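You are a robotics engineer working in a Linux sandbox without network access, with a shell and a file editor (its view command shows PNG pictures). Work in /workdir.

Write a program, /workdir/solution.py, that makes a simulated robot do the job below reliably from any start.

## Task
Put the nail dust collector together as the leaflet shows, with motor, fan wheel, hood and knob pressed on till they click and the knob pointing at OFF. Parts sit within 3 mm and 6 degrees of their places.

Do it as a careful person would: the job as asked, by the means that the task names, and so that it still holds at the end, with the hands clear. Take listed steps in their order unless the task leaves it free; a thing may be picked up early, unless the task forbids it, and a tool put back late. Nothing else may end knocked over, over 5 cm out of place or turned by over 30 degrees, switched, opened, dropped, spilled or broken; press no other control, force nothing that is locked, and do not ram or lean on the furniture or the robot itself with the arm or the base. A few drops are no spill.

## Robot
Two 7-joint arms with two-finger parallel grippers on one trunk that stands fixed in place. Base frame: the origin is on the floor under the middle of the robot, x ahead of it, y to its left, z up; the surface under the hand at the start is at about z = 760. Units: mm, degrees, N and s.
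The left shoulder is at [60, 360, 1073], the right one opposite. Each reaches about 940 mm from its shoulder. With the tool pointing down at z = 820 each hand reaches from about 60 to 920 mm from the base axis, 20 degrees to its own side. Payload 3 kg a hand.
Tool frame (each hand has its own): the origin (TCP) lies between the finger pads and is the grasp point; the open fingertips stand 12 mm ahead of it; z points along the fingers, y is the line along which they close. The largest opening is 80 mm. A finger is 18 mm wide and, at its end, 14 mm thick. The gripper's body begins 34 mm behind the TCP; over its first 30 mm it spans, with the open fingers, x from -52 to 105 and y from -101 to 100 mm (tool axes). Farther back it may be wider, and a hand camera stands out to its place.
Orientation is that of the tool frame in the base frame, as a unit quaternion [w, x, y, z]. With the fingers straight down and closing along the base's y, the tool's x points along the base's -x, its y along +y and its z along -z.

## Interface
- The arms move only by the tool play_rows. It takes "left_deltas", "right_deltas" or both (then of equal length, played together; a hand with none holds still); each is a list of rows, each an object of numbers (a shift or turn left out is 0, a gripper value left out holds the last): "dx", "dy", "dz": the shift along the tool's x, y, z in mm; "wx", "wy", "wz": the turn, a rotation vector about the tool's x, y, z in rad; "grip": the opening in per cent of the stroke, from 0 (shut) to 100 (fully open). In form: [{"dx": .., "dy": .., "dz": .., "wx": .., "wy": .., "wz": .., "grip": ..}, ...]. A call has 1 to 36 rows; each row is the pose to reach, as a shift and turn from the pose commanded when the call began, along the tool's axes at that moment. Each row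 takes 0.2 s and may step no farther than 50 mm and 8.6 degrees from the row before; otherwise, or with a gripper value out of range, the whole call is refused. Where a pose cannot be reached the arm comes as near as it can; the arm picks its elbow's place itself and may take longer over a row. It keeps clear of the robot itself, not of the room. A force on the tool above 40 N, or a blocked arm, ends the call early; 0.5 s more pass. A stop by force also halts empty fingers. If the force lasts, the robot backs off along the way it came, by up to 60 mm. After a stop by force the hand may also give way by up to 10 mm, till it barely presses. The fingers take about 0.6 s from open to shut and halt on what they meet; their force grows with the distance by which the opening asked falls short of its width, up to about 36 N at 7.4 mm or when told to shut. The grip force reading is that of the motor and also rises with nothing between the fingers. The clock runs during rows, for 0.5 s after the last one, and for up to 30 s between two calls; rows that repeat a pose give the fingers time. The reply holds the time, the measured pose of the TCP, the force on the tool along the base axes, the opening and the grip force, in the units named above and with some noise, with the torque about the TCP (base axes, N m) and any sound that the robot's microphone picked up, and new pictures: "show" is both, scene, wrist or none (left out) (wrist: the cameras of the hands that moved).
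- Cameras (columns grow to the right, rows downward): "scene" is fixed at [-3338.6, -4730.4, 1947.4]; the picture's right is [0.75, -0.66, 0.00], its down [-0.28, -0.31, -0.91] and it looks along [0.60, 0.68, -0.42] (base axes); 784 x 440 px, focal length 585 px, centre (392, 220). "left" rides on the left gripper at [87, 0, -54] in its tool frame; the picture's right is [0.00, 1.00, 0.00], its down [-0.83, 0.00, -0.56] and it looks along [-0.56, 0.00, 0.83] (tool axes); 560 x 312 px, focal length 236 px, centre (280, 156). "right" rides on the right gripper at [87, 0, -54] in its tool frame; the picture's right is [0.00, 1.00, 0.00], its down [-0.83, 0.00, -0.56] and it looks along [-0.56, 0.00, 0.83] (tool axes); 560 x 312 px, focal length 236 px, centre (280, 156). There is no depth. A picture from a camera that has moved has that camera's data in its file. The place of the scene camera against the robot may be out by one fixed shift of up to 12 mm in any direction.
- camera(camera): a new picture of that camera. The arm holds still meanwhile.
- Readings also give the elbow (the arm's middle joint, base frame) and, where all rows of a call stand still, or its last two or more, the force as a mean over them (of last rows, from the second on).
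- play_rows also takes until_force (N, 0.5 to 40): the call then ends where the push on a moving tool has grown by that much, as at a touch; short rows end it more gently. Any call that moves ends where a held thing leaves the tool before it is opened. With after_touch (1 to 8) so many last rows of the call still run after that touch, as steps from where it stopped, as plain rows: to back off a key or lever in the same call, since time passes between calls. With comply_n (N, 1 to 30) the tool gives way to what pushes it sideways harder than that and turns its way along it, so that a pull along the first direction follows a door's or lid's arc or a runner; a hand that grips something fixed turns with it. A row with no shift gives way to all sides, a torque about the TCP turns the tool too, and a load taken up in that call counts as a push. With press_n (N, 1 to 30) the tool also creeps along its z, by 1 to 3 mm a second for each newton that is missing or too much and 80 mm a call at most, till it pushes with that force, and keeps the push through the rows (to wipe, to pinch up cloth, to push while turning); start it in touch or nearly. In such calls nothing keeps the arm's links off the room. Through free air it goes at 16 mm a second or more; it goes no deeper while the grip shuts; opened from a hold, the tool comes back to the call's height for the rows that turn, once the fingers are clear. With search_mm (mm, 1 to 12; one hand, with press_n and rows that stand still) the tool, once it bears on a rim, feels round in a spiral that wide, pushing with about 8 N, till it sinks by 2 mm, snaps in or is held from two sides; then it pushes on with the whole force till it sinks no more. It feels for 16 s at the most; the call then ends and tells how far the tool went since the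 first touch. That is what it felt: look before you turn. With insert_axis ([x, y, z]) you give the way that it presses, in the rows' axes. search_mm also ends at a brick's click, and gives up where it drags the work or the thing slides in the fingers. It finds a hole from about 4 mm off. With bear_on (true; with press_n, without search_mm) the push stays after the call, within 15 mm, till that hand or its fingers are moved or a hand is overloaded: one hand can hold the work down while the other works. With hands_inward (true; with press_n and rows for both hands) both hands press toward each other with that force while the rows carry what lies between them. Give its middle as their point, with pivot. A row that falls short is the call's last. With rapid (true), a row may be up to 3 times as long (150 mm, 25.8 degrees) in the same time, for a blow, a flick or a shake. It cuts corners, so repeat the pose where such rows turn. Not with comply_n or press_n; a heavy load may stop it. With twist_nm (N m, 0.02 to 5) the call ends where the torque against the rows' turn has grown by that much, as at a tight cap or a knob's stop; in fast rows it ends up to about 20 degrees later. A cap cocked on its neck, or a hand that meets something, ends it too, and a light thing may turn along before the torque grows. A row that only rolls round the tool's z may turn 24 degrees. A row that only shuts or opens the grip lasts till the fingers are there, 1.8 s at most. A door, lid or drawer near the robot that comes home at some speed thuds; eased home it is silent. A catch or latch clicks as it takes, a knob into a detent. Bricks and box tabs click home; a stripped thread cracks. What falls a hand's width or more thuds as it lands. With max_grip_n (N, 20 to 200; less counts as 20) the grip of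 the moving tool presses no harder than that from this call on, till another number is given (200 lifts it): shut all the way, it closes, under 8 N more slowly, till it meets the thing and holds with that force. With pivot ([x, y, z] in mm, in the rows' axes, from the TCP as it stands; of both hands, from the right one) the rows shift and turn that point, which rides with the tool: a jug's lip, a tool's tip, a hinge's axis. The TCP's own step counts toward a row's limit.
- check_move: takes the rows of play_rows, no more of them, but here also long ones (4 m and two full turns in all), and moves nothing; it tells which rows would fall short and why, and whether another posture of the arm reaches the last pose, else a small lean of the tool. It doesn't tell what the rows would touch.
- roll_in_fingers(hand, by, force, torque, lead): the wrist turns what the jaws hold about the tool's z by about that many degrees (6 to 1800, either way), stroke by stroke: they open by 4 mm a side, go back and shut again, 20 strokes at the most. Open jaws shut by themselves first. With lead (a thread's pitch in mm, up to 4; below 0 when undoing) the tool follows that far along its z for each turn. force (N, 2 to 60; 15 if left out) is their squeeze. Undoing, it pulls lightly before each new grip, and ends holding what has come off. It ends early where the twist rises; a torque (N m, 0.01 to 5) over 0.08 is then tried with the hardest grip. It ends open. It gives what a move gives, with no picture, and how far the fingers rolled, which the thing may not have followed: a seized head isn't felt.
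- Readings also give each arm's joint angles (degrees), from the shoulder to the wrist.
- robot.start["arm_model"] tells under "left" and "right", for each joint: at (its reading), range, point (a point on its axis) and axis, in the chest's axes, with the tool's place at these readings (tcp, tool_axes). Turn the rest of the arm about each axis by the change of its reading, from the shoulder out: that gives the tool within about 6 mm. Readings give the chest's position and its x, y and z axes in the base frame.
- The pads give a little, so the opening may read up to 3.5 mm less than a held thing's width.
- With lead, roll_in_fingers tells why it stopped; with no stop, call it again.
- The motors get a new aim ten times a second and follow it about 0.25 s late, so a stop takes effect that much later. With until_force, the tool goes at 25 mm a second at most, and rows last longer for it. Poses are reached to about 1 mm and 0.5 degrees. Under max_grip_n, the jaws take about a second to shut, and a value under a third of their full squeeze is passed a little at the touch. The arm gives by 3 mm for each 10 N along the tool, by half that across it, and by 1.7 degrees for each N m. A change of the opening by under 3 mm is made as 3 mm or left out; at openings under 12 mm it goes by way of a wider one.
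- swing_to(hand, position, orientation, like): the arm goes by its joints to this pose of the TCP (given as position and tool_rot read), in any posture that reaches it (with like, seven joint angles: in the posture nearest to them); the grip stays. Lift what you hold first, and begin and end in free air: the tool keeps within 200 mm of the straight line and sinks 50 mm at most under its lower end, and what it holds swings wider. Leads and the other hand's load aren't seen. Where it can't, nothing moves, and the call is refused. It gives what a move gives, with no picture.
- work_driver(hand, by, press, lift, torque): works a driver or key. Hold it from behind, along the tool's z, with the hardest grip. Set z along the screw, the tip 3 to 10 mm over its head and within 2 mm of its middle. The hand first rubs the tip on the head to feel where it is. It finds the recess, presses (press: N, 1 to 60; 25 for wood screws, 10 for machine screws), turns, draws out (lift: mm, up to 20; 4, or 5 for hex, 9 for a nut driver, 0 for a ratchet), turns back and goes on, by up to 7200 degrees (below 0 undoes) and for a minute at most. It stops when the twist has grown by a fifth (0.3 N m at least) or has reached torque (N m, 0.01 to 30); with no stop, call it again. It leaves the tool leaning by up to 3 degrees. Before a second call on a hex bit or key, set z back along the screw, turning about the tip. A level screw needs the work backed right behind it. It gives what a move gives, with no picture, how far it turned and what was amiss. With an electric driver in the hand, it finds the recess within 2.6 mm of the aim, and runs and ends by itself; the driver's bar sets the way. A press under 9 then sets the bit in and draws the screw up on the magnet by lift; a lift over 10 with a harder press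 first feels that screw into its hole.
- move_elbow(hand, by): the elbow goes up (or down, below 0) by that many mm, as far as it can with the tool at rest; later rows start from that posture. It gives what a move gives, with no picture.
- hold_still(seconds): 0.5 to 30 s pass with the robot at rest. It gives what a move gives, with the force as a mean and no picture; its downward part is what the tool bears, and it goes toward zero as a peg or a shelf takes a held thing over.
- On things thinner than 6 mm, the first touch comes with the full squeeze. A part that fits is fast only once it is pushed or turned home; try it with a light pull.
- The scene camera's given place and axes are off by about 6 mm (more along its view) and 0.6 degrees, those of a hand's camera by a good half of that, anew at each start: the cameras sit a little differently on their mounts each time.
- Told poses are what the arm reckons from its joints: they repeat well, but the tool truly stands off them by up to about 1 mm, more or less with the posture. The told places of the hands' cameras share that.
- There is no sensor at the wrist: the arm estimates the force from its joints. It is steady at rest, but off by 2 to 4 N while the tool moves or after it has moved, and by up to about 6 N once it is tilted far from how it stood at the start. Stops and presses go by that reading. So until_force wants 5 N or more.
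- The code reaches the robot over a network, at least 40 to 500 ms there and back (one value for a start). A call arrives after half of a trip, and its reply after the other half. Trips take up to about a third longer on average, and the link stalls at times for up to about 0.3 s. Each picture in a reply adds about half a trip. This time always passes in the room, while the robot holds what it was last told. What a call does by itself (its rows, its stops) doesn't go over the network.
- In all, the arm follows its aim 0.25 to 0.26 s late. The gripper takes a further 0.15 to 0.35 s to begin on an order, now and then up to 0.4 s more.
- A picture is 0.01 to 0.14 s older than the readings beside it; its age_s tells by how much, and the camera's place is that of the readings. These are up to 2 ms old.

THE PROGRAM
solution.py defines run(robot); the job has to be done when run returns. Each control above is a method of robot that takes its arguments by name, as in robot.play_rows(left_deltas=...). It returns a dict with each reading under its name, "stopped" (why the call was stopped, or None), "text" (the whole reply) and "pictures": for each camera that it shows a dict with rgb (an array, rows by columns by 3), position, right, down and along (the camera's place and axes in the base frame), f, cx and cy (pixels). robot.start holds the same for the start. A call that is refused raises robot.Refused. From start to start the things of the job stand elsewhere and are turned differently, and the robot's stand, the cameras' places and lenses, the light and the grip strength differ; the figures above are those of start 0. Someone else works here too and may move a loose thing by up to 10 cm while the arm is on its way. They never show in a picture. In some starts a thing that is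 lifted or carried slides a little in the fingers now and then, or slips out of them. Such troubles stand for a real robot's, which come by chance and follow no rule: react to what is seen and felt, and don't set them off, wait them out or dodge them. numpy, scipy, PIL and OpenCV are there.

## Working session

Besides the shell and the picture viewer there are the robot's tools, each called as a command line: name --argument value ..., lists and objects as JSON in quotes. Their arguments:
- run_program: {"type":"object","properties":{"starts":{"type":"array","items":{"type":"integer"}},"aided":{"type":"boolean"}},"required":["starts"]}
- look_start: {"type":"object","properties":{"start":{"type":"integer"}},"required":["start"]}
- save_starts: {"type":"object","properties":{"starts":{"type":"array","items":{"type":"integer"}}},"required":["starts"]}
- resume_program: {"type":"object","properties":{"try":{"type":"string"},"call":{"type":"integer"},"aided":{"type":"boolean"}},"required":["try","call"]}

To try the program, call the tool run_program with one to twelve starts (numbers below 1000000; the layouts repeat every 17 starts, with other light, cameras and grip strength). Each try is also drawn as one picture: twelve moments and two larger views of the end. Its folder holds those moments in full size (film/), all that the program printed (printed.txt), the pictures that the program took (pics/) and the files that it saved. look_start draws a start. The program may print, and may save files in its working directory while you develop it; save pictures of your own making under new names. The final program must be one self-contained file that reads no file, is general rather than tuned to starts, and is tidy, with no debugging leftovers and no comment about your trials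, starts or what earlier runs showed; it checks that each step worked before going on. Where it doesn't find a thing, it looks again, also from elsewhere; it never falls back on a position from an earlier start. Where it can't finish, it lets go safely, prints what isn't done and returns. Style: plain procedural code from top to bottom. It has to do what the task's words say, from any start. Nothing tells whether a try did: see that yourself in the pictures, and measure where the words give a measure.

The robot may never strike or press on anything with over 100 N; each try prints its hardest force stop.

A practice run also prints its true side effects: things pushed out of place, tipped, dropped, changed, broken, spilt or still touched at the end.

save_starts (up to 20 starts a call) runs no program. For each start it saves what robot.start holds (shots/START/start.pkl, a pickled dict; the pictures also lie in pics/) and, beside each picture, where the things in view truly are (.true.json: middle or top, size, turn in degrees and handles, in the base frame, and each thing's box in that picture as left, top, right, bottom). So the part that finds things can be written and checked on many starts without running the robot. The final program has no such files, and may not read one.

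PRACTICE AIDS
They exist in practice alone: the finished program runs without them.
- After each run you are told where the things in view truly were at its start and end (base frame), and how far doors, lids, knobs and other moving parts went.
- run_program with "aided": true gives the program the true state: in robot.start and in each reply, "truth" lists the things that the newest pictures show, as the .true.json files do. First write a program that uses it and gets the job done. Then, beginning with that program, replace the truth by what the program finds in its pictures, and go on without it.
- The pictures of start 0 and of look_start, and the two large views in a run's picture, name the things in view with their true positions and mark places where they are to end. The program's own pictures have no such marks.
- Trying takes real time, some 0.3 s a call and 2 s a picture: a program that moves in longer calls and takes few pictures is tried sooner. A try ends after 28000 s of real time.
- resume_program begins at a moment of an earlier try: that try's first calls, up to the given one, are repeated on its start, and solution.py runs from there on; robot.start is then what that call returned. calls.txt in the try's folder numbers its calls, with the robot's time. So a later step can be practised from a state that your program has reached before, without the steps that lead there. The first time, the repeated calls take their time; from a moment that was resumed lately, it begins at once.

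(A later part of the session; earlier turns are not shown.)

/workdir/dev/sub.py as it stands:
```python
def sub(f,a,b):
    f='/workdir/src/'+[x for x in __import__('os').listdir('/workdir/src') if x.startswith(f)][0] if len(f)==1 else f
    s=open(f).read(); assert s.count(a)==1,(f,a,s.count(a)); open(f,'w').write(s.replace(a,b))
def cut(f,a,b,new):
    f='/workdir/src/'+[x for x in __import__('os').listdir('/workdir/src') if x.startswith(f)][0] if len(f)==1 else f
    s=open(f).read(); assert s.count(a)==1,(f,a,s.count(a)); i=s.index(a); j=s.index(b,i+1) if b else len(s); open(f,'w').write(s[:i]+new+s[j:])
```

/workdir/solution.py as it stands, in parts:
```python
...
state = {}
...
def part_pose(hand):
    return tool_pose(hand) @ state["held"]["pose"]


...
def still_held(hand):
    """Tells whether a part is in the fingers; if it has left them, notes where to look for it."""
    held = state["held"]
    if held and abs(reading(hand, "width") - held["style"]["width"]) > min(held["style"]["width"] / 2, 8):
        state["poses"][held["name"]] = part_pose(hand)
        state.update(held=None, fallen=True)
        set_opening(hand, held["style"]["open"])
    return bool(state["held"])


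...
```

```bash
cd /workdir; sed -n '/===== filter 2/,/===== filter 1/p' runs/046_start340016/log.txt | grep -v "^ *fit\|> \|settled\|look_closely\|pic[0-9]* \|track_h" | cut -c1-170 | sed -n 6,70p; cat dev/sm.sh
```

```text
    #125 t=447.3 play_ r n=7 p (834.50, -205.20, 905.30) F (0.90, 0.70, 1.40) w 80.10
    #127 t=451.6 play_ r n=18 p (834.30, -206.20, 906.10) F (-1.00, -0.70, -1.40) w 80.10
< measure None [892.7, -193.9, 768.1, -2.0, -0.1, 178.8] ERR [-0.3, 0.4, 0.1, -0.2] 1.3s
  < plan_move {cost:40.39, risk:28.83, hand:right, grip:[3.1, 34.7, 26.0, -23.4, 15.4, -93.2], spot:[709.0, 230.0, 772.1, -0.0, 0.0, 150.0]} 2.1s
    #129 t=456.0 play_ r n=3 p (834.30, -206.20, 906.10) F (-1.00, -0.60, -1.40) w 61.90
    #130 t=458.1 play_ r n=8 p (882.50, -227.40, 906.70) F (-1.60, 0.10, 0.40) w 61.90
    #131 t=462.5 play_ r n=19 until_force=12 p (882.90, -225.90, 819.60) F (-0.20, 1.40, 0.10) w 61.90
    #133 t=464.8 play_ r n=8 until_force=7 p (888.70, -227.50, 795.30) F (-0.10, 0.30, -0.40) w 61.90
    #134 t=466.9 play_ r n=3 p (888.70, -227.60, 795.40) F (-0.20, 0.50, 0.00) w 52.60
    #135 t=468.3 play_ r n=4 p (889.10, -227.50, 821.40) F (-0.50, 0.90, -0.10) w 52.60
  < pick_up True 0.1s
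      held moved [-0.1, 0.0, 0.6, 0.8, 0.1, -0.0]
    #137 t=470.3 play_ r n=4 p (888.90, -228.00, 887.00) F (-0.80, 0.20, 1.30) w 52.60
    #138 t=474.9 play_ r n=20 p (688.00, 200.30, 826.90) F (-1.20, -0.60, -0.50) w 51.50
      held moved [-0.1, -1.7, 2.3, 4.4, 0.0, 0.3]
    #140 t=476.9 play_ r n=4 until_force=12 p (689.80, 199.20, 817.60) F (-1.20, 0.00, 0.00) w 51.50
    #141 t=480.0 play_ r n=14 until_force=6 p (689.40, 199.50, 799.60) F (-1.00, 0.20, 0.90) w 51.50 STOP stopped in row 12 (right hand): the force on the tool changed by
      #142 t=481.2 play_ r n=3 p (689.40, 199.50, 799.50) F (-0.80, 0.00, 0.40) w 54.60
      #143 t=482.5 play_ r n=4 p (689.80, 199.60, 821.20) F (-0.80, 0.10, 0.40) w 54.60
      #144 t=483.9 play_ r n=4 p (689.40, 199.20, 906.80) F (-0.80, 0.30, -0.50) w 54.60
    < let_go None 0.0s
  < set_down None 1.2s
< move_part None 3.3s
< plan_move {cost:1.37, risk:0.92, hand:left, grip:[-0.0, -1.3, 20.4, 6.0, -0.0, 90.0], spot:None} 0.1s
    #145 t=490.4 play_ r n=29 p (382.00, -470.50, 1123.20) F (0.80, -0.60, -0.90) w 54.60
    #146 t=494.8 play_ l n=19 p (708.90, 229.70, 906.30) F (2.00, 2.40, 0.60) w 80.10
    #148 t=499.1 play_ l n=18 p (708.50, 229.70, 906.10) F (3.10, 2.70, 0.70) w 80.10
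< measure None [709.5, 228.8, 771.2, 0.0, 0.0, 149.6] ERR [-0.5, -1.2, 0.2, -0.4] 0.7s
  < plan_move {cost:0.87, risk:0.42, hand:left, grip:[-0.0, -1.3, 20.4, 6.0, -0.0, 90.0], spot:None} 0.2s
    #150 t=501.5 play_ l n=3 p (708.50, 229.70, 906.20) F (3.00, 2.60, 0.70) w 61.90
    #151 t=506.9 play_ l n=24 p (710.50, 229.80, 905.80) F (0.80, 0.80, -0.40) w 61.90
    #152 t=511.3 play_ l n=19 until_force=12 p (709.80, 230.90, 817.70) F (2.60, 1.90, 0.10) w 61.90
    #154 t=513.6 play_ l n=8 until_force=7 p (710.50, 229.30, 791.10) F (1.30, 1.40, -0.30) w 61.90
    #155 t=515.7 play_ l n=3 p (710.40, 229.30, 791.10) F (1.60, 1.40, -0.30) w 51.20
    #156 t=517.0 play_ l n=4 p (710.60, 229.40, 818.50) F (1.20, 1.30, 0.80) w 51.20
  < pick_up True 0.1s
    #157 t=518.4 play_ l n=4 p (709.80, 229.90, 880.70) F (2.10, 1.00, -0.10) w 51.20
    #158 t=521.0 play_ l n=10 p (781.30, 54.70, 877.90) F (1.40, 1.30, -0.70) w 51.20
      held moved [-0.1, -0.0, -0.3, -0.0, -0.0, 0.3]
  < line_up [781.4, 54.5, 829.8, -0.0, 0.0, -165.7] [748.5, 46.1, 765.7, -0.0, 0.0, 14.3] ERR [-0.7, -0.6, 0.7, 0.3] 0.2s
    #160 t=522.9 play_ l n=5 until_force=7 p (781.00, 55.70, 859.80) F (1.90, 2.40, 0.70) w 51.20
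    #161 t=523.8 play_ l n=2 p (781.60, 55.20, 858.90) F (1.60, 2.20, 0.90) w 51.20
    #162 t=525.6 play_ l n=6 until_force=6 p (781.20, 55.90, 849.60) F (1.90, 1.80, 1.90) w 51.20
  < lower_into_seat True [34.1, 0.6, 64.2, 0.4, 0.1, -179.7] 0.0s
    #163 t=526.8 play_ l n=3 p (781.20, 55.90, 849.70) F (1.90, 1.80, 2.00) w 54.30
    #164 t=528.2 play_ l n=4 p (780.90, 55.50, 871.90) F (0.80, 0.70, 0.00) w 54.30
    #165 t=529.3 play_ l n=3 p (781.30, 56.10, 906.20) F (1.00, 1.50, -0.80) w 54.30
  < let_go None 0.0s
< move_part None 0.5s
    #166 t=530.9 play_ l n=5 p (781.10, 54.60, 955.80) F (1.40, 1.90, 0.10) w 54.30
    #167 t=532.5 play_ l n=3 p (781.10, 54.60, 955.80) F (1.50, 1.90, 0.30) w 80.10
    #169 t=536.8 play_ l n=18 p (781.80, 54.00, 956.60) F (2.20, 1.20, 1.20) w 80.10
< measure None [781.0, 55.1, 822.3, -0.0, 0.0, -165.2] ERR [-1.0, -0.9, 0.3, -0.2] 0.6s
===== filter 1 after call 170
#!/bin/sh
for d in runs/$1_*; do echo "${d#runs/}:" $(grep -E "=====|< pick_up|< set_down|< press_home|< lower_into|< measure_housing|< line_up None|< look_closely|left the tool|DROP|passed its limit|look_around" $d/log.txt | awk '{if($1=="=====")printf "| %s:",$2; else if(/DROP/) printf " DROP"; else if(/left the tool/) printf " SLIP"; else if(/limit/) printf " LIMIT"; else if($2=="look_closely") printf " %s",substr($3,4,3); else if($3=="True") printf " %s",substr($2,1,1); else if($2=="press_home") printf " P"; else printf " %s!",substr($2,1,5)}'); done
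```

resume_program --try "043_start340016" --call 218 --aided true

```text
start 340016: the program ran to its end; ended at 880 s after 151 calls; force stops 0; side effects: none; picture: runs/047_start340016/film.png
truly, at the start (base frame, mm): dust collector housing middle [771.0, 52.0, 803.0], turned 14.0 degrees; fan guard middle [858.0, 369.0, 786.0], turned -102.0 degrees; filter cassette middle [675.0, -308.0, 782.0], turned 109.0 degrees; filter cassette middle [826.0, -323.0, 782.0], turned 179.0 degrees; fan motor middle [739.0, 233.0, 788.0], turned -102.0 degrees; fan wheel middle [841.0, 229.0, 782.0], turned -102.0 degrees; grille hood middle [770.0, -169.0, 789.0], turned -90.0 degrees; speed knob middle [770.0, 345.0, 780.0], turned 162.0 degrees; blue parts board middle [750.0, -235.0, 768.0], turned -90.0 degrees
truly, at the end (base frame, mm): dust collector housing middle [770.0, 52.0, 803.0], turned 14.0 degrees; grille hood middle [749.0, 47.0, 849.0], turned 14.0 degrees; speed knob middle [846.0, 55.0, 840.0], turned 14.0 degrees
truly, parts that move: acetone pump slides from 0 (shut) to 8 (open) mm: -0 at the start, -0 to -0 on the way, -0 at the end
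Fitted the motor.
Fitted the wheel.
Fitted the guard.
Fitted the filter 2.
Fitted the filter 1.
Fitted the hood.
Fitted the knob.
calls [269, 32] cpu 53
```

```bash
cd /workdir; sed -n '/===== filter 2/,/===== filter 1/p' runs/047_start340016/log.txt | grep -v "^ *fit\|> \|settled\|look_closely\|pic[0-9]* \|track_h" | grep "<\|until\|press" | cut -c1-230 | sed -n 2,30p
```

```text
< measure None [921.1, -193.4, 767.4, -0.2, -4.1, 177.8] ERR [-0.7, -0.4, -0.6, -0.2] 1.5s
  < plan_move {cost:inf, risk:inf, hand:left, grip:[-3.1, -35.8, 26.3, 29.3, -15.7, 86.0], spot:None} 0.1s
    #131 t=562.8 play_ r n=20 until_force=12 p (906.00, -196.70, 814.30) F (0.50, 0.70, -0.40) w 0.00
    #132 t=565.2 play_ r n=13 until_force=6 p (906.70, -195.90, 804.90) F (-0.50, 0.60, -0.40) w 0.00 STOP stopped in row 9 (right hand): the force on the tool changed by as much as was asked; the commanded pose now lies on the ro
    #133 t=573.0 play_ r n=36 press_n=9 insert_axis=[0.442063591240584, 0.24147076612399337, 0.8638701583033004] p (861.60, -206.10, 791.20) F (-0.50, 2.00, 7.90) w 0.00
  < drag_clear None 0.1s
< move_part None 0.2s
< plan_move {cost:inf, risk:inf, hand:left, grip:[-3.1, -35.8, 26.3, 29.3, -15.7, 86.0], spot:None} 0.1s
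< measure None [907.4, -200.6, 765.6, 0.0, 0.0, 176.3] ERR [-0.6, 0.4, 0.6, 0.3] 18.2s
  < plan_move {cost:inf, risk:inf, hand:left, grip:[-3.1, -35.8, 26.3, 29.3, -15.7, 86.0], spot:None} 0.1s
    #147 t=626.3 play_ r n=21 until_force=12 p (889.80, -209.10, 810.80) F (-0.30, 0.00, 1.60) w 0.00
    #148 t=628.5 play_ r n=13 until_force=6 p (890.60, -209.10, 802.80) F (-1.00, 0.70, 0.80) w 0.00 STOP stopped in row 8 (right hand): the force on the tool changed by as much as was asked; the commanded pose now lies on the row
    #149 t=636.2 play_ r n=36 press_n=9 insert_axis=[0.22334935059612415, 0.262914355459281, 0.938611266330061] p (852.30, -231.20, 801.80) F (2.20, 1.60, 8.00) w 0.00
  < drag_clear None 0.1s
< move_part None 0.2s
< plan_move {cost:inf, risk:inf, hand:left, grip:[-3.1, -35.8, 26.3, 29.3, -15.7, 86.0], spot:None} 0.1s
< measure None [872.2, -223.2, 765.3, -0.0, -0.0, -1.8] ERR [-1.8, -0.2, -6.7, 2.2] 17.2s
  < plan_move {cost:18.79, risk:12.11, hand:right, grip:[-2.1, -31.2, 22.1, 5.9, -10.0, 89.5], spot:None} 0.1s
    #164 t=687.2 play_ r n=20 until_force=12 p (865.20, -254.70, 812.60) F (0.60, -0.10, -0.40) w 61.90
    #166 t=689.6 play_ r n=8 until_force=7 p (868.40, -255.10, 792.00) F (0.00, 0.30, 0.90) w 61.90 STOP stopped in row 8 (right hand): the force on the tool changed by as much as was asked; the commanded pose now lies on the row'
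  < pick_up True 0.1s
  < line_up [781.5, 55.3, 829.3, -0.0, 0.0, 14.2] [748.5, 47.0, 765.2, -0.0, 0.0, 14.2] ERR [-0.6, 0.3, 0.2, 0.2] 1.2s
    #174 t=701.6 play_ r n=5 until_force=7 p (787.60, 24.50, 867.50) F (0.90, 0.50, 0.30) w 51.50
    #176 t=704.3 play_ r n=6 until_force=6 p (788.00, 24.10, 857.40) F (0.30, 0.80, 0.10) w 51.50
  < lower_into_seat True [33.9, 0.2, 64.0, 0.0, 0.3, 0.1] 0.0s
  < let_go None 0.0s
< move_part None 1.5s
< measure None [782.3, 55.0, 822.6, -1.1, -1.5, 13.5] ERR [-0.0, -0.8, 0.6, -0.5] 0.6s
```

```bash
cd /workdir; rm -rf src_v11; cp -r src src_v11; cat src/*.py > solution.py; python3 -m py_compile solution.py; awk 'length>120' solution.py | wc -l
```

```text
0
```

run_program --starts '[510005,510007,510008,510009,510012,510013,510014,510016]'

```text
start 510005: the program ran to its end; ended at 624 s after 296 calls; force stops 0; side effects: none; picture: runs/048_start510005/film.png
truly, at the start (base frame, mm): dust collector housing middle [756.0, -81.0, 792.0], turned -102.0 degrees; fan guard middle [799.0, 287.0, 768.0], turned 70.0 degrees; filter cassette middle [605.0, -428.0, 771.0], turned -99.0 degrees; filter cassette middle [702.0, -454.0, 771.0], turned -16.0 degrees; fan motor middle [747.0, 95.0, 777.0], turned -104.0 degrees; fan wheel middle [844.0, 108.0, 771.0], turned 127.0 degrees; grille hood middle [695.0, -287.0, 778.0], turned 113.0 degrees; speed knob middle [763.0, 168.0, 768.0], turned -14.0 degrees; blue parts board middle [685.0, -358.0, 757.0], turned -106.0 degrees; teal parts board middle [828.0, 172.0, 761.0], turned -104.0 degrees
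truly, at the end (base frame, mm): dust collector housing middle [757.0, -80.0, 792.0], turned -102.0 degrees; grille hood middle [762.0, -59.0, 838.0], turned -102.0 degrees; speed knob middle [727.0, -149.0, 829.0], turned -102.0 degrees
truly, parts that move: acetone pump slides from 0 (shut) to 8 (open) mm: -0 at the start, -0 to -0 on the way, -0 at the end; pink curing lamp sixty second button slides from 0 (shut) to 3 (open) mm: -0 at the start, -0 to -0 on the way, -0 at the end
Fitted the motor.
Fitted the wheel.
Fitted the guard.
Fitted the filter 1.
Fitted the filter 2.
Fitted the hood.
Fitted the knob.

start 510007: the program ran to its end; ended at 464 s after 228 calls; force stops 0; side effects: none; picture: runs/048_start510007/film.png
truly, at the start (base frame, mm): dust collector housing middle [664.0, 124.0, 802.0], turned 170.0 degrees; fan guard middle [776.0, 423.0, 779.0], turned 89.0 degrees; filter cassette middle [587.0, -213.0, 781.0], turned -155.0 degrees; filter cassette middle [733.0, -213.0, 781.0], turned -141.0 degrees; fan motor middle [624.0, 251.0, 787.0], turned 169.0 degrees; fan wheel middle [722.0, 296.0, 780.0], turned -91.0 degrees; grille hood middle [658.0, -61.0, 787.0], turned 150.0 degrees; speed knob middle [645.0, 366.0, 778.0], turned -84.0 degrees; blue parts board middle [657.0, -134.0, 767.0], turned -91.0 degrees; teal parts board middle [683.0, 374.0, 770.0], turned -91.0 degrees; gel brush middle [805.0, -2.0, 768.0], turned -94.0 degrees; cotton pad middle [843.0, -216.0, 767.0], its own corners [[812.0, -187.0, 766.0], [812.0, -237.0, 766.0], [873.0, -245.0, 767.0], [873.0, -195.0, 767.0]], 100% lying open; gel brush middle [839.0, -3.0, 768.0], turned -91.0 degrees; cotton pad middle [841.0, -285.0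, 767.0], its own corners [[806.0, -262.0, 766.0], [815.0, -311.0, 766.0], [875.0, -309.0, 766.0], [867.0, -259.0, 766.0]], 100% lying open
truly, at the end (base frame, mm): dust collector housing middle [664.0, 124.0, 802.0], turned 170.0 degrees; fan guard middle [686.0, 121.0, 825.0], turned -10.0 degrees; filter cassette middle [651.0, 126.0, 832.0], turned 170.0 degrees; grille hood middle [686.0, 121.0, 847.0], turned 170.0 degrees; speed knob middle [594.0, 153.0, 838.0], turned 170.0 degrees
truly, parts that move: pink curing lamp ten second button slides from 0 (shut) to 3 (open) mm: -0 at the start, -0 to -0 on the way, -0 at the end; pink curing lamp thirty second button slides from 0 (shut) to 3 (open) mm: -0 at the start, -0 to -0 on the way, -0 at the end; pink curing lamp sixty second button slides from 0 (shut) to 3 (open) mm: -0 at the start, -0 to -0 on the way, -0 at the end
Fitted the motor.
Fitted the wheel.
Fitted the guard.
Fitted the filter 1.
Fitted the filter 2.
Fitted the hood.
Fitted the knob.

start 510008: the program ran to its end; ended at 516 s after 234 calls; force stops 0; side effects: none; picture: runs/048_start510008/film.png
truly, at the start (base frame, mm): dust collector housing middle [668.0, 162.0, 801.0], turned -86.0 degrees; fan guard middle [720.0, 499.0, 779.0], turned 100.0 degrees; filter cassette middle [654.0, -217.0, 780.0], turned 5.0 degrees; filter cassette middle [759.0, -197.0, 780.0], turned 56.0 degrees; fan motor middle [573.0, 345.0, 786.0], turned -90.0 degrees; fan wheel middle [673.0, 362.0, 779.0], turned -90.0 degrees; grille hood middle [683.0, -60.0, 786.0], turned -1.0 degrees; speed knob middle [571.0, 420.0, 777.0], turned 0.0 degrees; blue parts board middle [689.0, -125.0, 766.0], turned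 -85.0 degrees; teal parts board middle [633.0, 440.0, 769.0], turned -90.0 degrees; cotton pad middle [899.0, -115.0, 766.0], its own corners [[864.0, -92.0, 766.0], [873.0, -141.0, 766.0], [934.0, -139.0, 766.0], [925.0, -89.0, 766.0]], 100% lying open; cotton pad middle [909.0, -184.0, 766.0], its own corners [[871.0, -167.0, 766.0], [888.0, -214.0, 766.0], [948.0, -201.0, 766.0], [930.0, -154.0, 766.0]], 100% lying open; gel brush middle [824.0, 89.0, 767.0], turned -84.0 degrees; practice nail middle [838.0, 339.0, 774.0], turned -84.0 degrees; practice nail middle [826.0, 423.0, 774.0], turned -78.0 degrees; gel brush middle [858.0, 94.0, 767.0], turned -80.0 degrees
truly, at the end (base frame, mm): dust collector housing middle [668.0, 162.0, 801.0], turned -86.0 degrees; fan guard middle [666.0, 183.0, 824.0], turned 94.0 degrees; filter cassette middle [668.0, 150.0, 831.0], turned -86.0 degrees; grille hood middle [666.0, 184.0, 846.0], turned -86.0 degrees; speed knob middle [657.0, 87.0, 837.0], turned -86.0 degrees; teal parts board middle [633.0, 440.0, 769.0], turned -90.0 degrees
truly, parts that move: acetone pump slides from 0 (shut) to 8 (open) mm: -0 at the start, -0 to -0 on the way, -0 at the end; pink curing lamp ten second button slides from 0 (shut) to 3 (open) mm: -0 at the start, -0 to -0 on the way, -0 at the end; pink curing lamp thirty second button slides from 0 (shut) to 3 (open) mm: -0 at the start, -0 to -0 on the way, -0 at the end; pink curing lamp sixty second button slides from 0 (shut) to 3 (open) mm: -0 at the start, -0 to -0 on the way, -0 at the end
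Fitted the motor.
Fitted the wheel.
Fitted the guard.
Fitted the filter 1.
Fitted the filter 2.
Fitted the hood.
Fitted the knob.

start 510009: the program ran to its end; ended at 484 s after 232 calls; force stops 0; side effects: none; picture: runs/048_start510009/film.png
truly, at the start (base frame, mm): dust collector housing middle [657.0, 25.0, 791.0], turned -96.0 degrees; fan guard middle [649.0, 396.0, 771.0], turned -85.0 degrees; filter cassette middle [564.0, -337.0, 770.0], turned -81.0 degrees; filter cassette middle [693.0, -344.0, 770.0], turned 5.0 degrees; fan motor middle [571.0, 188.0, 776.0], turned -90.0 degrees; fan wheel middle [657.0, 215.0, 769.0], turned -22.0 degrees; grille hood middle [604.0, -190.0, 776.0], turned -61.0 degrees; speed knob middle [569.0, 263.0, 767.0], turned 0.0 degrees; teal parts board middle [631.0, 283.0, 759.0], turned -90.0 degrees; blue parts board middle [642.0, -261.0, 756.0], turned -85.0 degrees; cotton pad middle [822.0, -364.0, 756.0], its own corners [[786.0, -341.0, 756.0], [796.0, -390.0, 756.0], [857.0, -386.0, 756.0], [846.0, -337.0, 756.0]], 100% lying open; cotton pad middle [821.0, -295.0, 756.0], its own corners [[790.0, -267.0, 756.0], [791.0, -316.0, 756.0], [852.0, -323.0, 756.0], [850.0, -272.0, 756.0]], 100% lying open; practice nail middle [826.0, 249.0, 764.0], turned -86.0 degrees; practice nail middle [826.0, 164.0, 764.0], turned -92.0 degrees; practice nail middle [825.0, 334.0, 764.0], turned -87.0 degrees; instrument tray middle [827.0, -511.0, 768.0], turned -90.0 degrees
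truly, at the end (base frame, mm): dust collector housing middle [657.0, 26.0, 791.0], turned -96.0 degrees; fan guard middle [658.0, 47.0, 814.0], turned -96.0 degrees; filter cassette middle [655.0, 13.0, 821.0], turned -96.0 degrees; grille hood middle [659.0, 47.0, 836.0], turned -96.0 degrees; speed knob middle [633.0, -47.0, 827.0], turned -96.0 degrees; dust collector leaflet middle [607.0, 703.0, 885.0], turned -88.0 degrees
truly, parts that move: acetone pump slides from 0 (shut) to 8 (open) mm: -0 at the start, -0 to -0 on the way, -0 at the end
Fitted the motor.
Fitted the wheel.
Fitted the guard.
Fitted the filter 1.
Fitted the filter 2.
Fitted the hood.
Fitted the knob.

start 510012: the program ran to its end; ended at 523 s after 233 calls; force stops 0; side effects: none; picture: runs/048_start510012/film.png
truly, at the start (base frame, mm): dust collector housing middle [749.0, -113.0, 799.0], turned -6.0 degrees; fan guard middle [879.0, 221.0, 779.0], turned -11.0 degrees; filter cassette middle [610.0, -480.0, 778.0], turned 27.0 degrees; filter cassette middle [738.0, -505.0, 778.0], turned -162.0 degrees; fan motor middle [742.0, 44.0, 784.0], turned 69.0 degrees; fan wheel middle [832.0, 32.0, 778.0], turned -106.0 degrees; grille hood middle [703.0, -319.0, 785.0], turned -52.0 degrees; speed knob middle [750.0, 115.0, 776.0], turned -16.0 degrees; blue parts board middle [696.0, -394.0, 764.0], turned -104.0 degrees
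truly, at the end (base frame, mm): dust collector housing middle [747.0, -112.0, 799.0], turned -5.0 degrees; fan guard middle [726.0, -110.0, 823.0], turned -6.0 degrees; fan wheel middle [726.0, -110.0, 802.0], turned -119.0 degrees; grille hood middle [726.0, -110.0, 845.0], turned -5.0 degrees; speed knob middle [820.0, -135.0, 836.0], turned -6.0 degrees
truly, parts that move: acetone pump slides from 0 (shut) to 8 (open) mm: -0 at the start, -0 to -0 on the way, -0 at the end
Fitted the motor.
Fitted the wheel.
Fitted the guard.
Fitted the filter 2.
Fitted the filter 1.
Fitted the hood.
Fitted the knob.

start 510013: the program ran to its end; ended at 491 s after 256 calls; force stops 0; side effects: none; picture: runs/048_start510013/film.png
truly, at the start (base frame, mm): dust collector housing middle [782.0, -14.0, 791.0], turned -94.0 degrees; fan guard middle [831.0, 336.0, 773.0], turned 127.0 degrees; filter cassette middle [672.0, -357.0, 770.0], turned 64.0 degrees; filter cassette middle [825.0, -370.0, 770.0], turned -42.0 degrees; fan motor middle [739.0, 144.0, 776.0], turned 12.0 degrees; fan wheel middle [835.0, 172.0, 769.0], turned -91.0 degrees; grille hood middle [731.0, -205.0, 776.0], turned 80.0 degrees; speed knob middle [734.0, 231.0, 767.0], turned -1.0 degrees; blue parts board middle [746.0, -279.0, 756.0], turned -96.0 degrees; teal parts board middle [796.0, 251.0, 759.0], turned -91.0 degrees
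truly, at the end (base frame, mm): dust collector housing middle [783.0, -12.0, 791.0], turned -94.0 degrees; filter cassette middle [783.0, -24.0, 821.0], turned 86.0 degrees; filter cassette middle [787.0, 43.0, 821.0], turned -94.0 degrees; grille hood middle [784.0, 9.0, 836.0], turned -94.0 degrees; speed knob middle [762.0, -86.0, 827.0], turned -95.0 degrees
truly, parts that move: acetone pump slides from 0 (shut) to 8 (open) mm: -0 at the start, -0 to -0 on the way, -0 at the end
Fitted the motor.
Fitted the wheel.
Fitted the guard.
Fitted the filter 1.
Fitted the filter 2.
Fitted the hood.
Fitted the knob.

start 510014: the program ran to its end; ended at 900 s after 366 calls; force stops 0; side effects: none; picture: runs/048_start510014/film.png
truly, at the start (base frame, mm): dust collector housing middle [665.0, 336.0, 806.0], turned -72.0 degrees; fan guard middle [576.0, 683.0, 787.0], turned -157.0 degrees; filter cassette middle [679.0, -33.0, 785.0], turned -140.0 degrees; filter cassette middle [796.0, -26.0, 785.0], turned 17.0 degrees; fan motor middle [590.0, 498.0, 791.0], turned -70.0 degrees; fan wheel middle [678.0, 547.0, 784.0], turned -70.0 degrees; grille hood middle [729.0, 115.0, 791.0], turned -73.0 degrees; speed knob middle [562.0, 549.0, 782.0], turned -29.0 degrees; teal parts board middle [614.0, 607.0, 774.0], turned -70.0 degrees
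truly, at the end (base frame, mm): dust collector housing middle [665.0, 336.0, 806.0], turned -72.0 degrees; fan guard middle [657.0, 356.0, 829.0], turned -72.0 degrees; filter cassette middle [669.0, 325.0, 836.0], turned -72.0 degrees; grille hood middle [658.0, 356.0, 851.0], turned -72.0 degrees; speed knob middle [672.0, 260.0, 842.0], turned -71.0 degrees; teal parts board middle [614.0, 607.0, 774.0], turned -70.0 degrees
truly, parts that move: acetone pump slides from 0 (shut) to 8 (open) mm: -0 at the start, -0 to -0 on the way, -0 at the end; pink curing lamp ten second button slides from 0 (shut) to 3 (open) mm: -0 at the start, -0 to -0 on the way, -0 at the end; pink curing lamp sixty second button slides from 0 (shut) to 3 (open) mm: -0 at the start, -0 to -0 on the way, -0 at the end
Fitted the motor.
Fitted the wheel.
Fitted the guard.
Fitted the filter 1.
Fitted the filter 2.
Fitted the hood.
Fitted the knob.

start 510016: the program ran to its end; ended at 566 s after 246 calls; force stops 0; side effects: none; picture: runs/048_start510016/film.png
truly, at the start (base frame, mm): dust collector housing middle [771.0, 52.0, 804.0], turned 14.0 degrees; fan guard middle [858.0, 368.0, 786.0], turned -102.0 degrees; filter cassette middle [674.0, -308.0, 783.0], turned 109.0 degrees; filter cassette middle [826.0, -323.0, 783.0], turned 179.0 degrees; fan motor middle [739.0, 233.0, 789.0], turned -102.0 degrees; fan wheel middle [841.0, 229.0, 782.0], turned -102.0 degrees; grille hood middle [770.0, -170.0, 789.0], turned -90.0 degrees; speed knob middle [770.0, 345.0, 780.0], turned 162.0 degrees; teal parts board middle [818.0, 313.0, 772.0], turned -102.0 degrees; blue parts board middle [750.0, -236.0, 769.0], turned -90.0 degrees
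truly, at the end (base frame, mm): dust collector housing middle [771.0, 52.0, 804.0], turned 14.0 degrees; grille hood middle [751.0, 47.0, 849.0], turned 14.0 degrees; speed knob middle [848.0, 55.0, 840.0], turned 15.0 degrees
truly, parts that move: acetone pump slides from 0 (shut) to 8 (open) mm: -0 at the start, -0 to -0 on the way, -0 at the end
Fitted the motor.
Fitted the wheel.
Fitted the guard.
Fitted the filter 2.
Fitted the filter 1.
Fitted the hood.
Fitted the knob.
```

```bash
cd /workdir; cat > /tmp/e3.py <<'EOF'
exec(open('/workdir/dev/sub.py').read())
sub('h', '''        state["poses"][held["name"]] = part_pose(hand)
        state.update(held=None, fallen=True)
''', '''        print(f"Lost hold of the {held['name']}; looking for it.")
        state["poses"][held["name"]] = part_pose(hand)
        state.update(held=None, fallen=True)
''')
EOF
python3 /tmp/e3.py; rm -rf src_v12; cp -r src src_v12; cat src/*.py > solution.py; python3 -m py_compile solution.py; python3 - <<'EOF'
import glob,cv2,numpy as np
fs=sorted(glob.glob('runs/048_start510014/pics/*.png')); print(len(fs))
ims=[cv2.resize(cv2.imread(f),(140,78),interpolation=cv2.INTER_AREA) for f in fs[15:]]
while len(ims)%9: ims.append(ims[0]*0)
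cv2.imwrite('out/a.png',np.vstack([np.hstack(ims[i:i+9]) for i in range(0,len(ims),9)]))
EOF
```

```text
100
```

View /workdir/out/a.png

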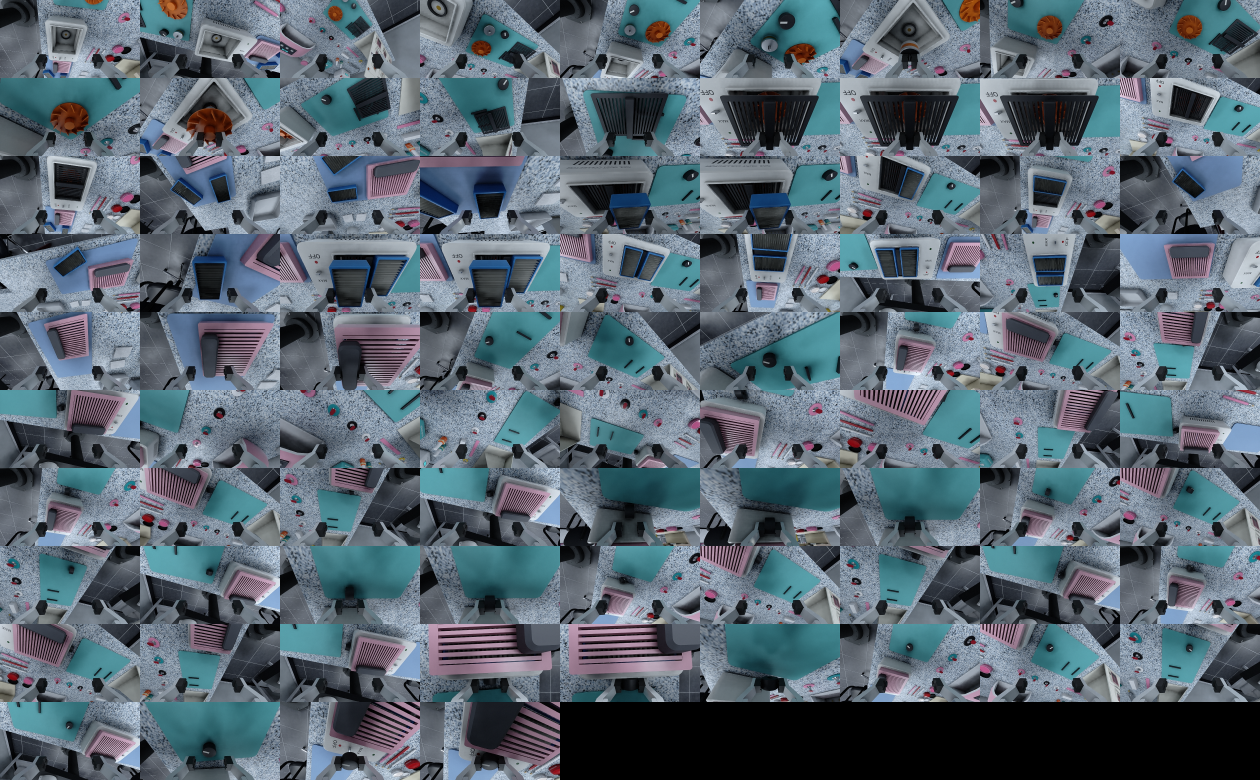

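run_program --starts '[510000,510001,510002,510003,510004,510006,510010,510011]'

```text
start 510000: the program ran to its end; ended at 461 s after 232 calls; force stops 0; side effects: none; picture: runs/049_start510000/film.png
truly, at the start (base frame, mm): dust collector housing middle [699.0, -30.0, 793.0], turned 13.0 degrees; fan guard middle [741.0, 343.0, 775.0], turned -174.0 degrees; filter cassette middle [644.0, -396.0, 772.0], turned 0.0 degrees; filter cassette middle [756.0, -399.0, 772.0], turned 65.0 degrees; fan motor middle [638.0, 168.0, 778.0], turned -94.0 degrees; fan wheel middle [732.0, 157.0, 771.0], turned 131.0 degrees; grille hood middle [729.0, -236.0, 778.0], turned 0.0 degrees; speed knob middle [642.0, 243.0, 769.0], turned -4.0 degrees; teal parts board middle [705.0, 259.0, 761.0], turned -94.0 degrees; blue parts board middle [687.0, -308.0, 758.0], turned -90.0 degrees; practice nail middle [900.0, 199.0, 766.0], turned -89.0 degrees; practice nail middle [896.0, 114.0, 766.0], turned -95.0 degrees; practice nail middle [904.0, 283.0, 766.0], turned -90.0 degrees; practice nail middle [908.0, 368.0, 766.0], turned -89.0 degrees
truly, at the end (base frame, mm): dust collector housing middle [699.0, -31.0, 793.0], turned 13.0 degrees; fan guard middle [678.0, -35.0, 816.0], turned -168.0 degrees; filter cassette middle [711.0, -28.0, 823.0], turned -167.0 degrees; grille hood middle [678.0, -36.0, 839.0], turned 13.0 degrees; speed knob middle [775.0, -30.0, 829.0], turned 15.0 degrees
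truly, parts that move: acetone pump slides from 0 (shut) to 8 (open) mm: -0 at the start, -0 to -0 on the way, -0 at the end
Fitted the motor.
Fitted the wheel.
Fitted the guard.
Fitted the filter 2.
Fitted the filter 1.
Fitted the hood.
Fitted the knob.

start 510001: the program ran to its end; ended at 549 s after 256 calls; force stops 0; side effects: none; picture: runs/049_start510001/film.png
truly, at the start (base frame, mm): dust collector housing middle [603.0, 246.0, 799.0], turned -64.0 degrees; fan guard middle [554.0, 616.0, 780.0], turned -71.0 degrees; filter cassette middle [696.0, -115.0, 778.0], turned 27.0 degrees; filter cassette middle [771.0, -109.0, 778.0], turned 16.0 degrees; fan motor middle [567.0, 394.0, 784.0], turned -127.0 degrees; fan wheel middle [646.0, 444.0, 778.0], turned -76.0 degrees; grille hood middle [742.0, 37.0, 785.0], turned 17.0 degrees; speed knob middle [577.0, 519.0, 776.0], turned -167.0 degrees; blue parts board middle [705.0, -36.0, 764.0], turned -74.0 degrees; teal parts board middle [589.0, 510.0, 768.0], turned -76.0 degrees
truly, at the end (base frame, mm): dust collector housing middle [602.0, 247.0, 799.0], turned -64.0 degrees; fan guard middle [593.0, 266.0, 823.0], turned -64.0 degrees; filter cassette middle [607.0, 235.0, 829.0], turned -65.0 degrees; grille hood middle [593.0, 266.0, 845.0], turned -64.0 degrees; speed knob middle [620.0, 173.0, 836.0], turned -65.0 degrees; teal parts board middle [589.0, 510.0, 768.0], turned -76.0 degrees
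truly, parts that move: acetone pump slides from 0 (shut) to 8 (open) mm: -0 at the start, -0 to -0 on the way, -0 at the end
Fitted the motor.
Fitted the wheel.
Fitted the guard.
Fitted the filter 1.
Fitted the filter 2.
Lost hold of the hood; looking for it.
Fitted the hood.
Fitted the knob.

start 510002: the program ran to its end; ended at 567 s after 256 calls; force stops 0; side effects: none; picture: runs/049_start510002/film.png
truly, at the start (base frame, mm): dust collector housing middle [556.0, 324.0, 794.0], turned -154.0 degrees; fan guard middle [375.0, 654.0, 777.0], turned 34.0 degrees; filter cassette middle [619.0, 56.0, 773.0], turned -103.0 degrees; filter cassette middle [790.0, 96.0, 773.0], turned 46.0 degrees; fan motor middle [440.0, 421.0, 776.0], turned 57.0 degrees; fan wheel middle [486.0, 532.0, 773.0], turned 22.0 degrees; grille hood middle [692.0, 213.0, 780.0], turned 21.0 degrees; teal parts board middle [382.0, 568.0, 763.0], turned -55.0 degrees; practice nail middle [616.0, 571.0, 767.0], turned -61.0 degrees; practice nail middle [571.0, 644.0, 767.0], turned -55.0 degrees; blue parts board middle [670.0, 112.0, 759.0], turned -58.0 degrees; practice nail middle [527.0, 716.0, 767.0], turned -55.0 degrees
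truly, at the end (base frame, mm): dust collector housing middle [556.0, 324.0, 794.0], turned -154.0 degrees; fan guard middle [575.0, 333.0, 818.0], turned 26.0 degrees; filter cassette middle [607.0, 349.0, 824.0], turned -154.0 degrees; filter cassette middle [545.0, 319.0, 824.0], turned 26.0 degrees; grille hood middle [576.0, 334.0, 840.0], turned -154.0 degrees; speed knob middle [482.0, 307.0, 830.0], turned -155.0 degrees; teal parts board middle [382.0, 568.0, 763.0], turned -55.0 degrees
truly, parts that move: acetone pump slides from 0 (shut) to 8 (open) mm: -0 at the start, -0 to -0 on the way, -0 at the end; pink curing lamp ten second button slides from 0 (shut) to 3 (open) mm: -0 at the start, -0 to -0 on the way, -0 at the end; pink curing lamp thirty second button slides from 0 (shut) to 3 (open) mm: -0 at the start, -0 to -0 on the way, -0 at the end; pink curing lamp sixty second button slides from 0 (shut) to 3 (open) mm: -0 at the start, -0 to -0 on the way, -0 at the end
Fitted the motor.
Fitted the wheel.
Lost hold of the guard; looking for it.
Fitted the guard.
Fitted the filter 1.
Fitted the filter 2.
Fitted the hood.
Fitted the knob.

start 510003: the program ran to its end; ended at 607 s after 270 calls; force stops 0; side effects: none; picture: runs/049_start510003/film.png
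truly, at the start (base frame, mm): dust collector housing middle [665.0, 269.0, 796.0], turned -169.0 degrees; fan guard middle [580.0, 587.0, 777.0], turned 85.0 degrees; filter cassette middle [714.0, -141.0, 775.0], turned -16.0 degrees; filter cassette middle [822.0, -109.0, 775.0], turned 13.0 degrees; fan motor middle [597.0, 374.0, 781.0], turned 29.0 degrees; fan wheel middle [684.0, 427.0, 775.0], turned -75.0 degrees; grille hood middle [811.0, 102.0, 780.0], turned -63.0 degrees; speed knob middle [570.0, 457.0, 773.0], turned 15.0 degrees; teal parts board middle [625.0, 492.0, 765.0], turned -75.0 degrees
truly, at the end (base frame, mm): dust collector housing middle [666.0, 269.0, 796.0], turned -169.0 degrees; fan guard middle [687.0, 273.0, 820.0], turned 11.0 degrees; filter cassette middle [721.0, 279.0, 826.0], turned 11.0 degrees; filter cassette middle [653.0, 267.0, 826.0], turned 11.0 degrees; grille hood middle [687.0, 273.0, 842.0], turned -170.0 degrees; speed knob middle [590.0, 271.0, 833.0], turned -169.0 degrees; teal parts board middle [625.0, 492.0, 765.0], turned -75.0 degrees
Fitted the motor.
Fitted the wheel.
Fitted the guard.
Fitted the filter 1.
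Fitted the filter 2.
Fitted the hood.
Fitted the knob.

start 510004: the program ran to its end; ended at 529 s after 243 calls; force stops 0; side effects: none; picture: runs/049_start510004/film.png
truly, at the start (base frame, mm): dust collector housing middle [690.0, 256.0, 788.0], turned -76.0 degrees; fan guard middle [619.0, 563.0, 770.0], turned -76.0 degrees; filter cassette middle [693.0, -117.0, 767.0], turned -68.0 degrees; filter cassette middle [849.0, -98.0, 767.0], turned 119.0 degrees; fan motor middle [569.0, 416.0, 773.0], turned -152.0 degrees; fan wheel middle [679.0, 447.0, 766.0], turned 27.0 degrees; grille hood middle [704.0, 23.0, 773.0], turned 38.0 degrees; speed knob middle [540.0, 507.0, 764.0], turned -145.0 degrees; teal parts board middle [607.0, 497.0, 756.0], turned -76.0 degrees; blue parts board middle [756.0, -34.0, 753.0], turned -80.0 degrees
truly, at the end (base frame, mm): dust collector housing middle [690.0, 256.0, 788.0], turned -76.0 degrees; fan guard middle [684.0, 277.0, 811.0], turned -76.0 degrees; filter cassette middle [692.0, 243.0, 818.0], turned 104.0 degrees; grille hood middle [684.0, 277.0, 834.0], turned -76.0 degrees; speed knob middle [692.0, 180.0, 824.0], turned -77.0 degrees; teal parts board middle [607.0, 497.0, 756.0], turned -76.0 degrees
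truly, parts that move: acetone pump slides from 0 (shut) to 8 (open) mm: -0 at the start, -0 to -0 on the way, -0 at the end; pink curing lamp ten second button slides from 0 (shut) to 3 (open) mm: -0 at the start, -0 to -0 on the way, -0 at the end
Lost hold of the motor; looking for it.
Fitted the motor.
Fitted the wheel.
Fitted the guard.
Fitted the filter 1.
Fitted the filter 2.
Fitted the hood.
Fitted the knob.

start 510006: the program ran to its end; ended at 579 s after 255 calls; force stops 0; side effects: none; picture: runs/049_start510006/film.png
truly, at the start (base frame, mm): dust collector housing middle [668.0, 15.0, 791.0], turned -93.0 degrees; fan guard middle [714.0, 369.0, 774.0], turned 92.0 degrees; filter cassette middle [534.0, -345.0, 770.0], turned -96.0 degrees; filter cassette middle [634.0, -351.0, 770.0], turned -9.0 degrees; fan motor middle [626.0, 192.0, 776.0], turned 13.0 degrees; fan wheel middle [708.0, 201.0, 770.0], turned -95.0 degrees; grille hood middle [689.0, -215.0, 777.0], turned -86.0 degrees; speed knob middle [626.0, 249.0, 768.0], turned 90.0 degrees; blue parts board middle [606.0, -257.0, 756.0], turned -99.0 degrees; teal parts board middle [675.0, 282.0, 760.0], turned -95.0 degrees; cotton pad middle [779.0, -379.0, 757.0], its own corners [[746.0, -352.0, 756.0], [751.0, -402.0, 756.0], [812.0, -405.0, 756.0], [807.0, -355.0, 756.0]], 100% lying open; cotton pad middle [787.0, -310.0, 757.0], its own corners [[759.0, -278.0, 756.0], [755.0, -328.0, 756.0], [814.0, -342.0, 756.0], [819.0, -291.0, 756.0]], 100% lying open; instrument tray middle [767.0, -526.0, 768.0], turned -97.0 degrees; practice nail middle [847.0, 144.0, 765.0], turned -99.0 degrees; acetone pump middle [905.0, -381.0, 848.0], slid to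 -0.0 (shut 0.0, open 8.0); practice nail middle [857.0, 229.0, 765.0], turned -93.0 degrees
truly, at the end (base frame, mm): dust collector housing middle [668.0, 16.0, 791.0], turned -93.0 degrees; fan guard middle [669.0, 37.0, 815.0], turned 86.0 degrees; filter cassette middle [667.0, 3.0, 821.0], turned -93.0 degrees; grille hood middle [669.0, 37.0, 837.0], turned -93.0 degrees; speed knob middle [648.0, -58.0, 828.0], turned -93.0 degrees
truly, parts that move: acetone pump slides from 0 (shut) to 8 (open) mm: -0 at the start, -0 to -0 on the way, -0 at the end; pink curing lamp ten second button slides from 0 (shut) to 3 (open) mm: -0 at the start, -0 to -0 on the way, -0 at the end; pink curing lamp thirty second button slides from 0 (shut) to 3 (open) mm: -0 at the start, -0 to -0 on the way, -0 at the end
Fitted the motor.
Fitted the wheel.
Fitted the guard.
Fitted the filter 1.
Fitted the filter 2.
Fitted the hood.
Lost hold of the knob; looking for it.
Fitted the knob.

start 510010: the program ran to its end; ended at 530 s after 235 calls; force stops 0; side effects: none; picture: runs/049_start510010/film.png
truly, at the start (base frame, mm): dust collector housing middle [431.0, 448.0, 792.0], turned -42.0 degrees; fan guard middle [307.0, 801.0, 770.0], turned 122.0 degrees; filter cassette middle [684.0, 184.0, 771.0], turned 40.0 degrees; filter cassette middle [750.0, 239.0, 771.0], turned 40.0 degrees; fan wheel middle [371.0, 654.0, 770.0], turned -47.0 degrees; grille hood middle [594.0, 301.0, 777.0], turned -160.0 degrees; gel brush middle [644.0, 516.0, 759.0], turned -49.0 degrees; gel brush middle [669.0, 540.0, 759.0], turned -45.0 degrees; practice nail middle [513.0, 729.0, 765.0], turned -49.0 degrees; teal parts board middle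 [289.0, 683.0, 760.0], turned -47.0 degrees; gel brush middle [694.0, 563.0, 759.0], turned -47.0 degrees; practice nail middle [455.0, 791.0, 765.0], turned -43.0 degrees; pink gel pot middle [678.0, 671.0, 763.0], turned -47.0 degrees
truly, at the end (base frame, mm): dust collector housing middle [431.0, 448.0, 792.0], turned -42.0 degrees; filter cassette middle [441.0, 439.0, 822.0], turned 138.0 degrees; grille hood middle [415.0, 462.0, 838.0], turned -42.0 degrees; speed knob middle [476.0, 387.0, 828.0], turned -42.0 degrees; gel brush middle [644.0, 516.0, 759.0], turned -49.0 degrees
truly, parts that move: pink curing lamp ten second button slides from 0 (shut) to 3 (open) mm: -0 at the start, -0 to -0 on the way, -0 at the end; pink curing lamp thirty second button slides from 0 (shut) to 3 (open) mm: -0 at the start, -0 to -0 on the way, -0 at the end; pink curing lamp sixty second button slides from 0 (shut) to 3 (open) mm: -0 at the start, -0 to -0 on the way, -0 at the end; shaker start button slides from 0 (shut) to 3 (open) mm: -0 at the start, -0 to -0 on the way, -0 at the end
Fitted the motor.
Fitted the wheel.
Fitted the guard.
Fitted the filter 2.
Fitted the filter 1.
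Fitted the hood.
Fitted the knob.

start 510011: the program ran to its end; ended at 523 s after 231 calls; force stops 0; side effects: none; picture: runs/049_start510011/film.png
truly, at the start (base frame, mm): dust collector housing middle [618.0, 27.0, 807.0], turned -92.0 degrees; fan guard middle [634.0, 362.0, 789.0], turned -107.0 degrees; filter cassette middle [573.0, -342.0, 786.0], turned -6.0 degrees; filter cassette middle [659.0, -351.0, 786.0], turned -6.0 degrees; fan motor middle [619.0, 190.0, 792.0], turned -81.0 degrees; fan wheel middle [715.0, 223.0, 786.0], turned -81.0 degrees; grille hood middle [685.0, -203.0, 793.0], turned 30.0 degrees; speed knob middle [628.0, 239.0, 784.0], turned -80.0 degrees; teal parts board middle [664.0, 293.0, 776.0], turned -81.0 degrees; practice nail middle [855.0, 165.0, 780.0], turned -95.0 degrees; practice nail middle [859.0, 250.0, 780.0], turned -89.0 degrees; blue parts board middle [625.0, -259.0, 772.0], turned -96.0 degrees; practice nail middle [862.0, 335.0, 780.0], turned -89.0 degrees; gel brush middle [794.0, -78.0, 774.0], turned -95.0 degrees; gel brush middle [828.0, -79.0, 774.0], turned -91.0 degrees
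truly, at the end (base frame, mm): dust collector housing middle [618.0, 27.0, 807.0], turned -92.0 degrees; fan guard middle [620.0, 49.0, 831.0], turned -92.0 degrees; filter cassette middle [620.0, 83.0, 837.0], turned -91.0 degrees; filter cassette middle [618.0, 15.0, 837.0], turned -91.0 degrees; grille hood middle [619.0, 49.0, 853.0], turned -92.0 degrees; speed knob middle [600.0, -47.0, 844.0], turned -92.0 degrees
truly, parts that move: acetone pump slides from 0 (shut) to 8 (open) mm: -0 at the start, -0 to -0 on the way, -0 at the end
Fitted the motor.
Fitted the wheel.
Fitted the guard.
Fitted the filter 1.
Fitted the filter 2.
Fitted the hood.
Fitted the knob.
```

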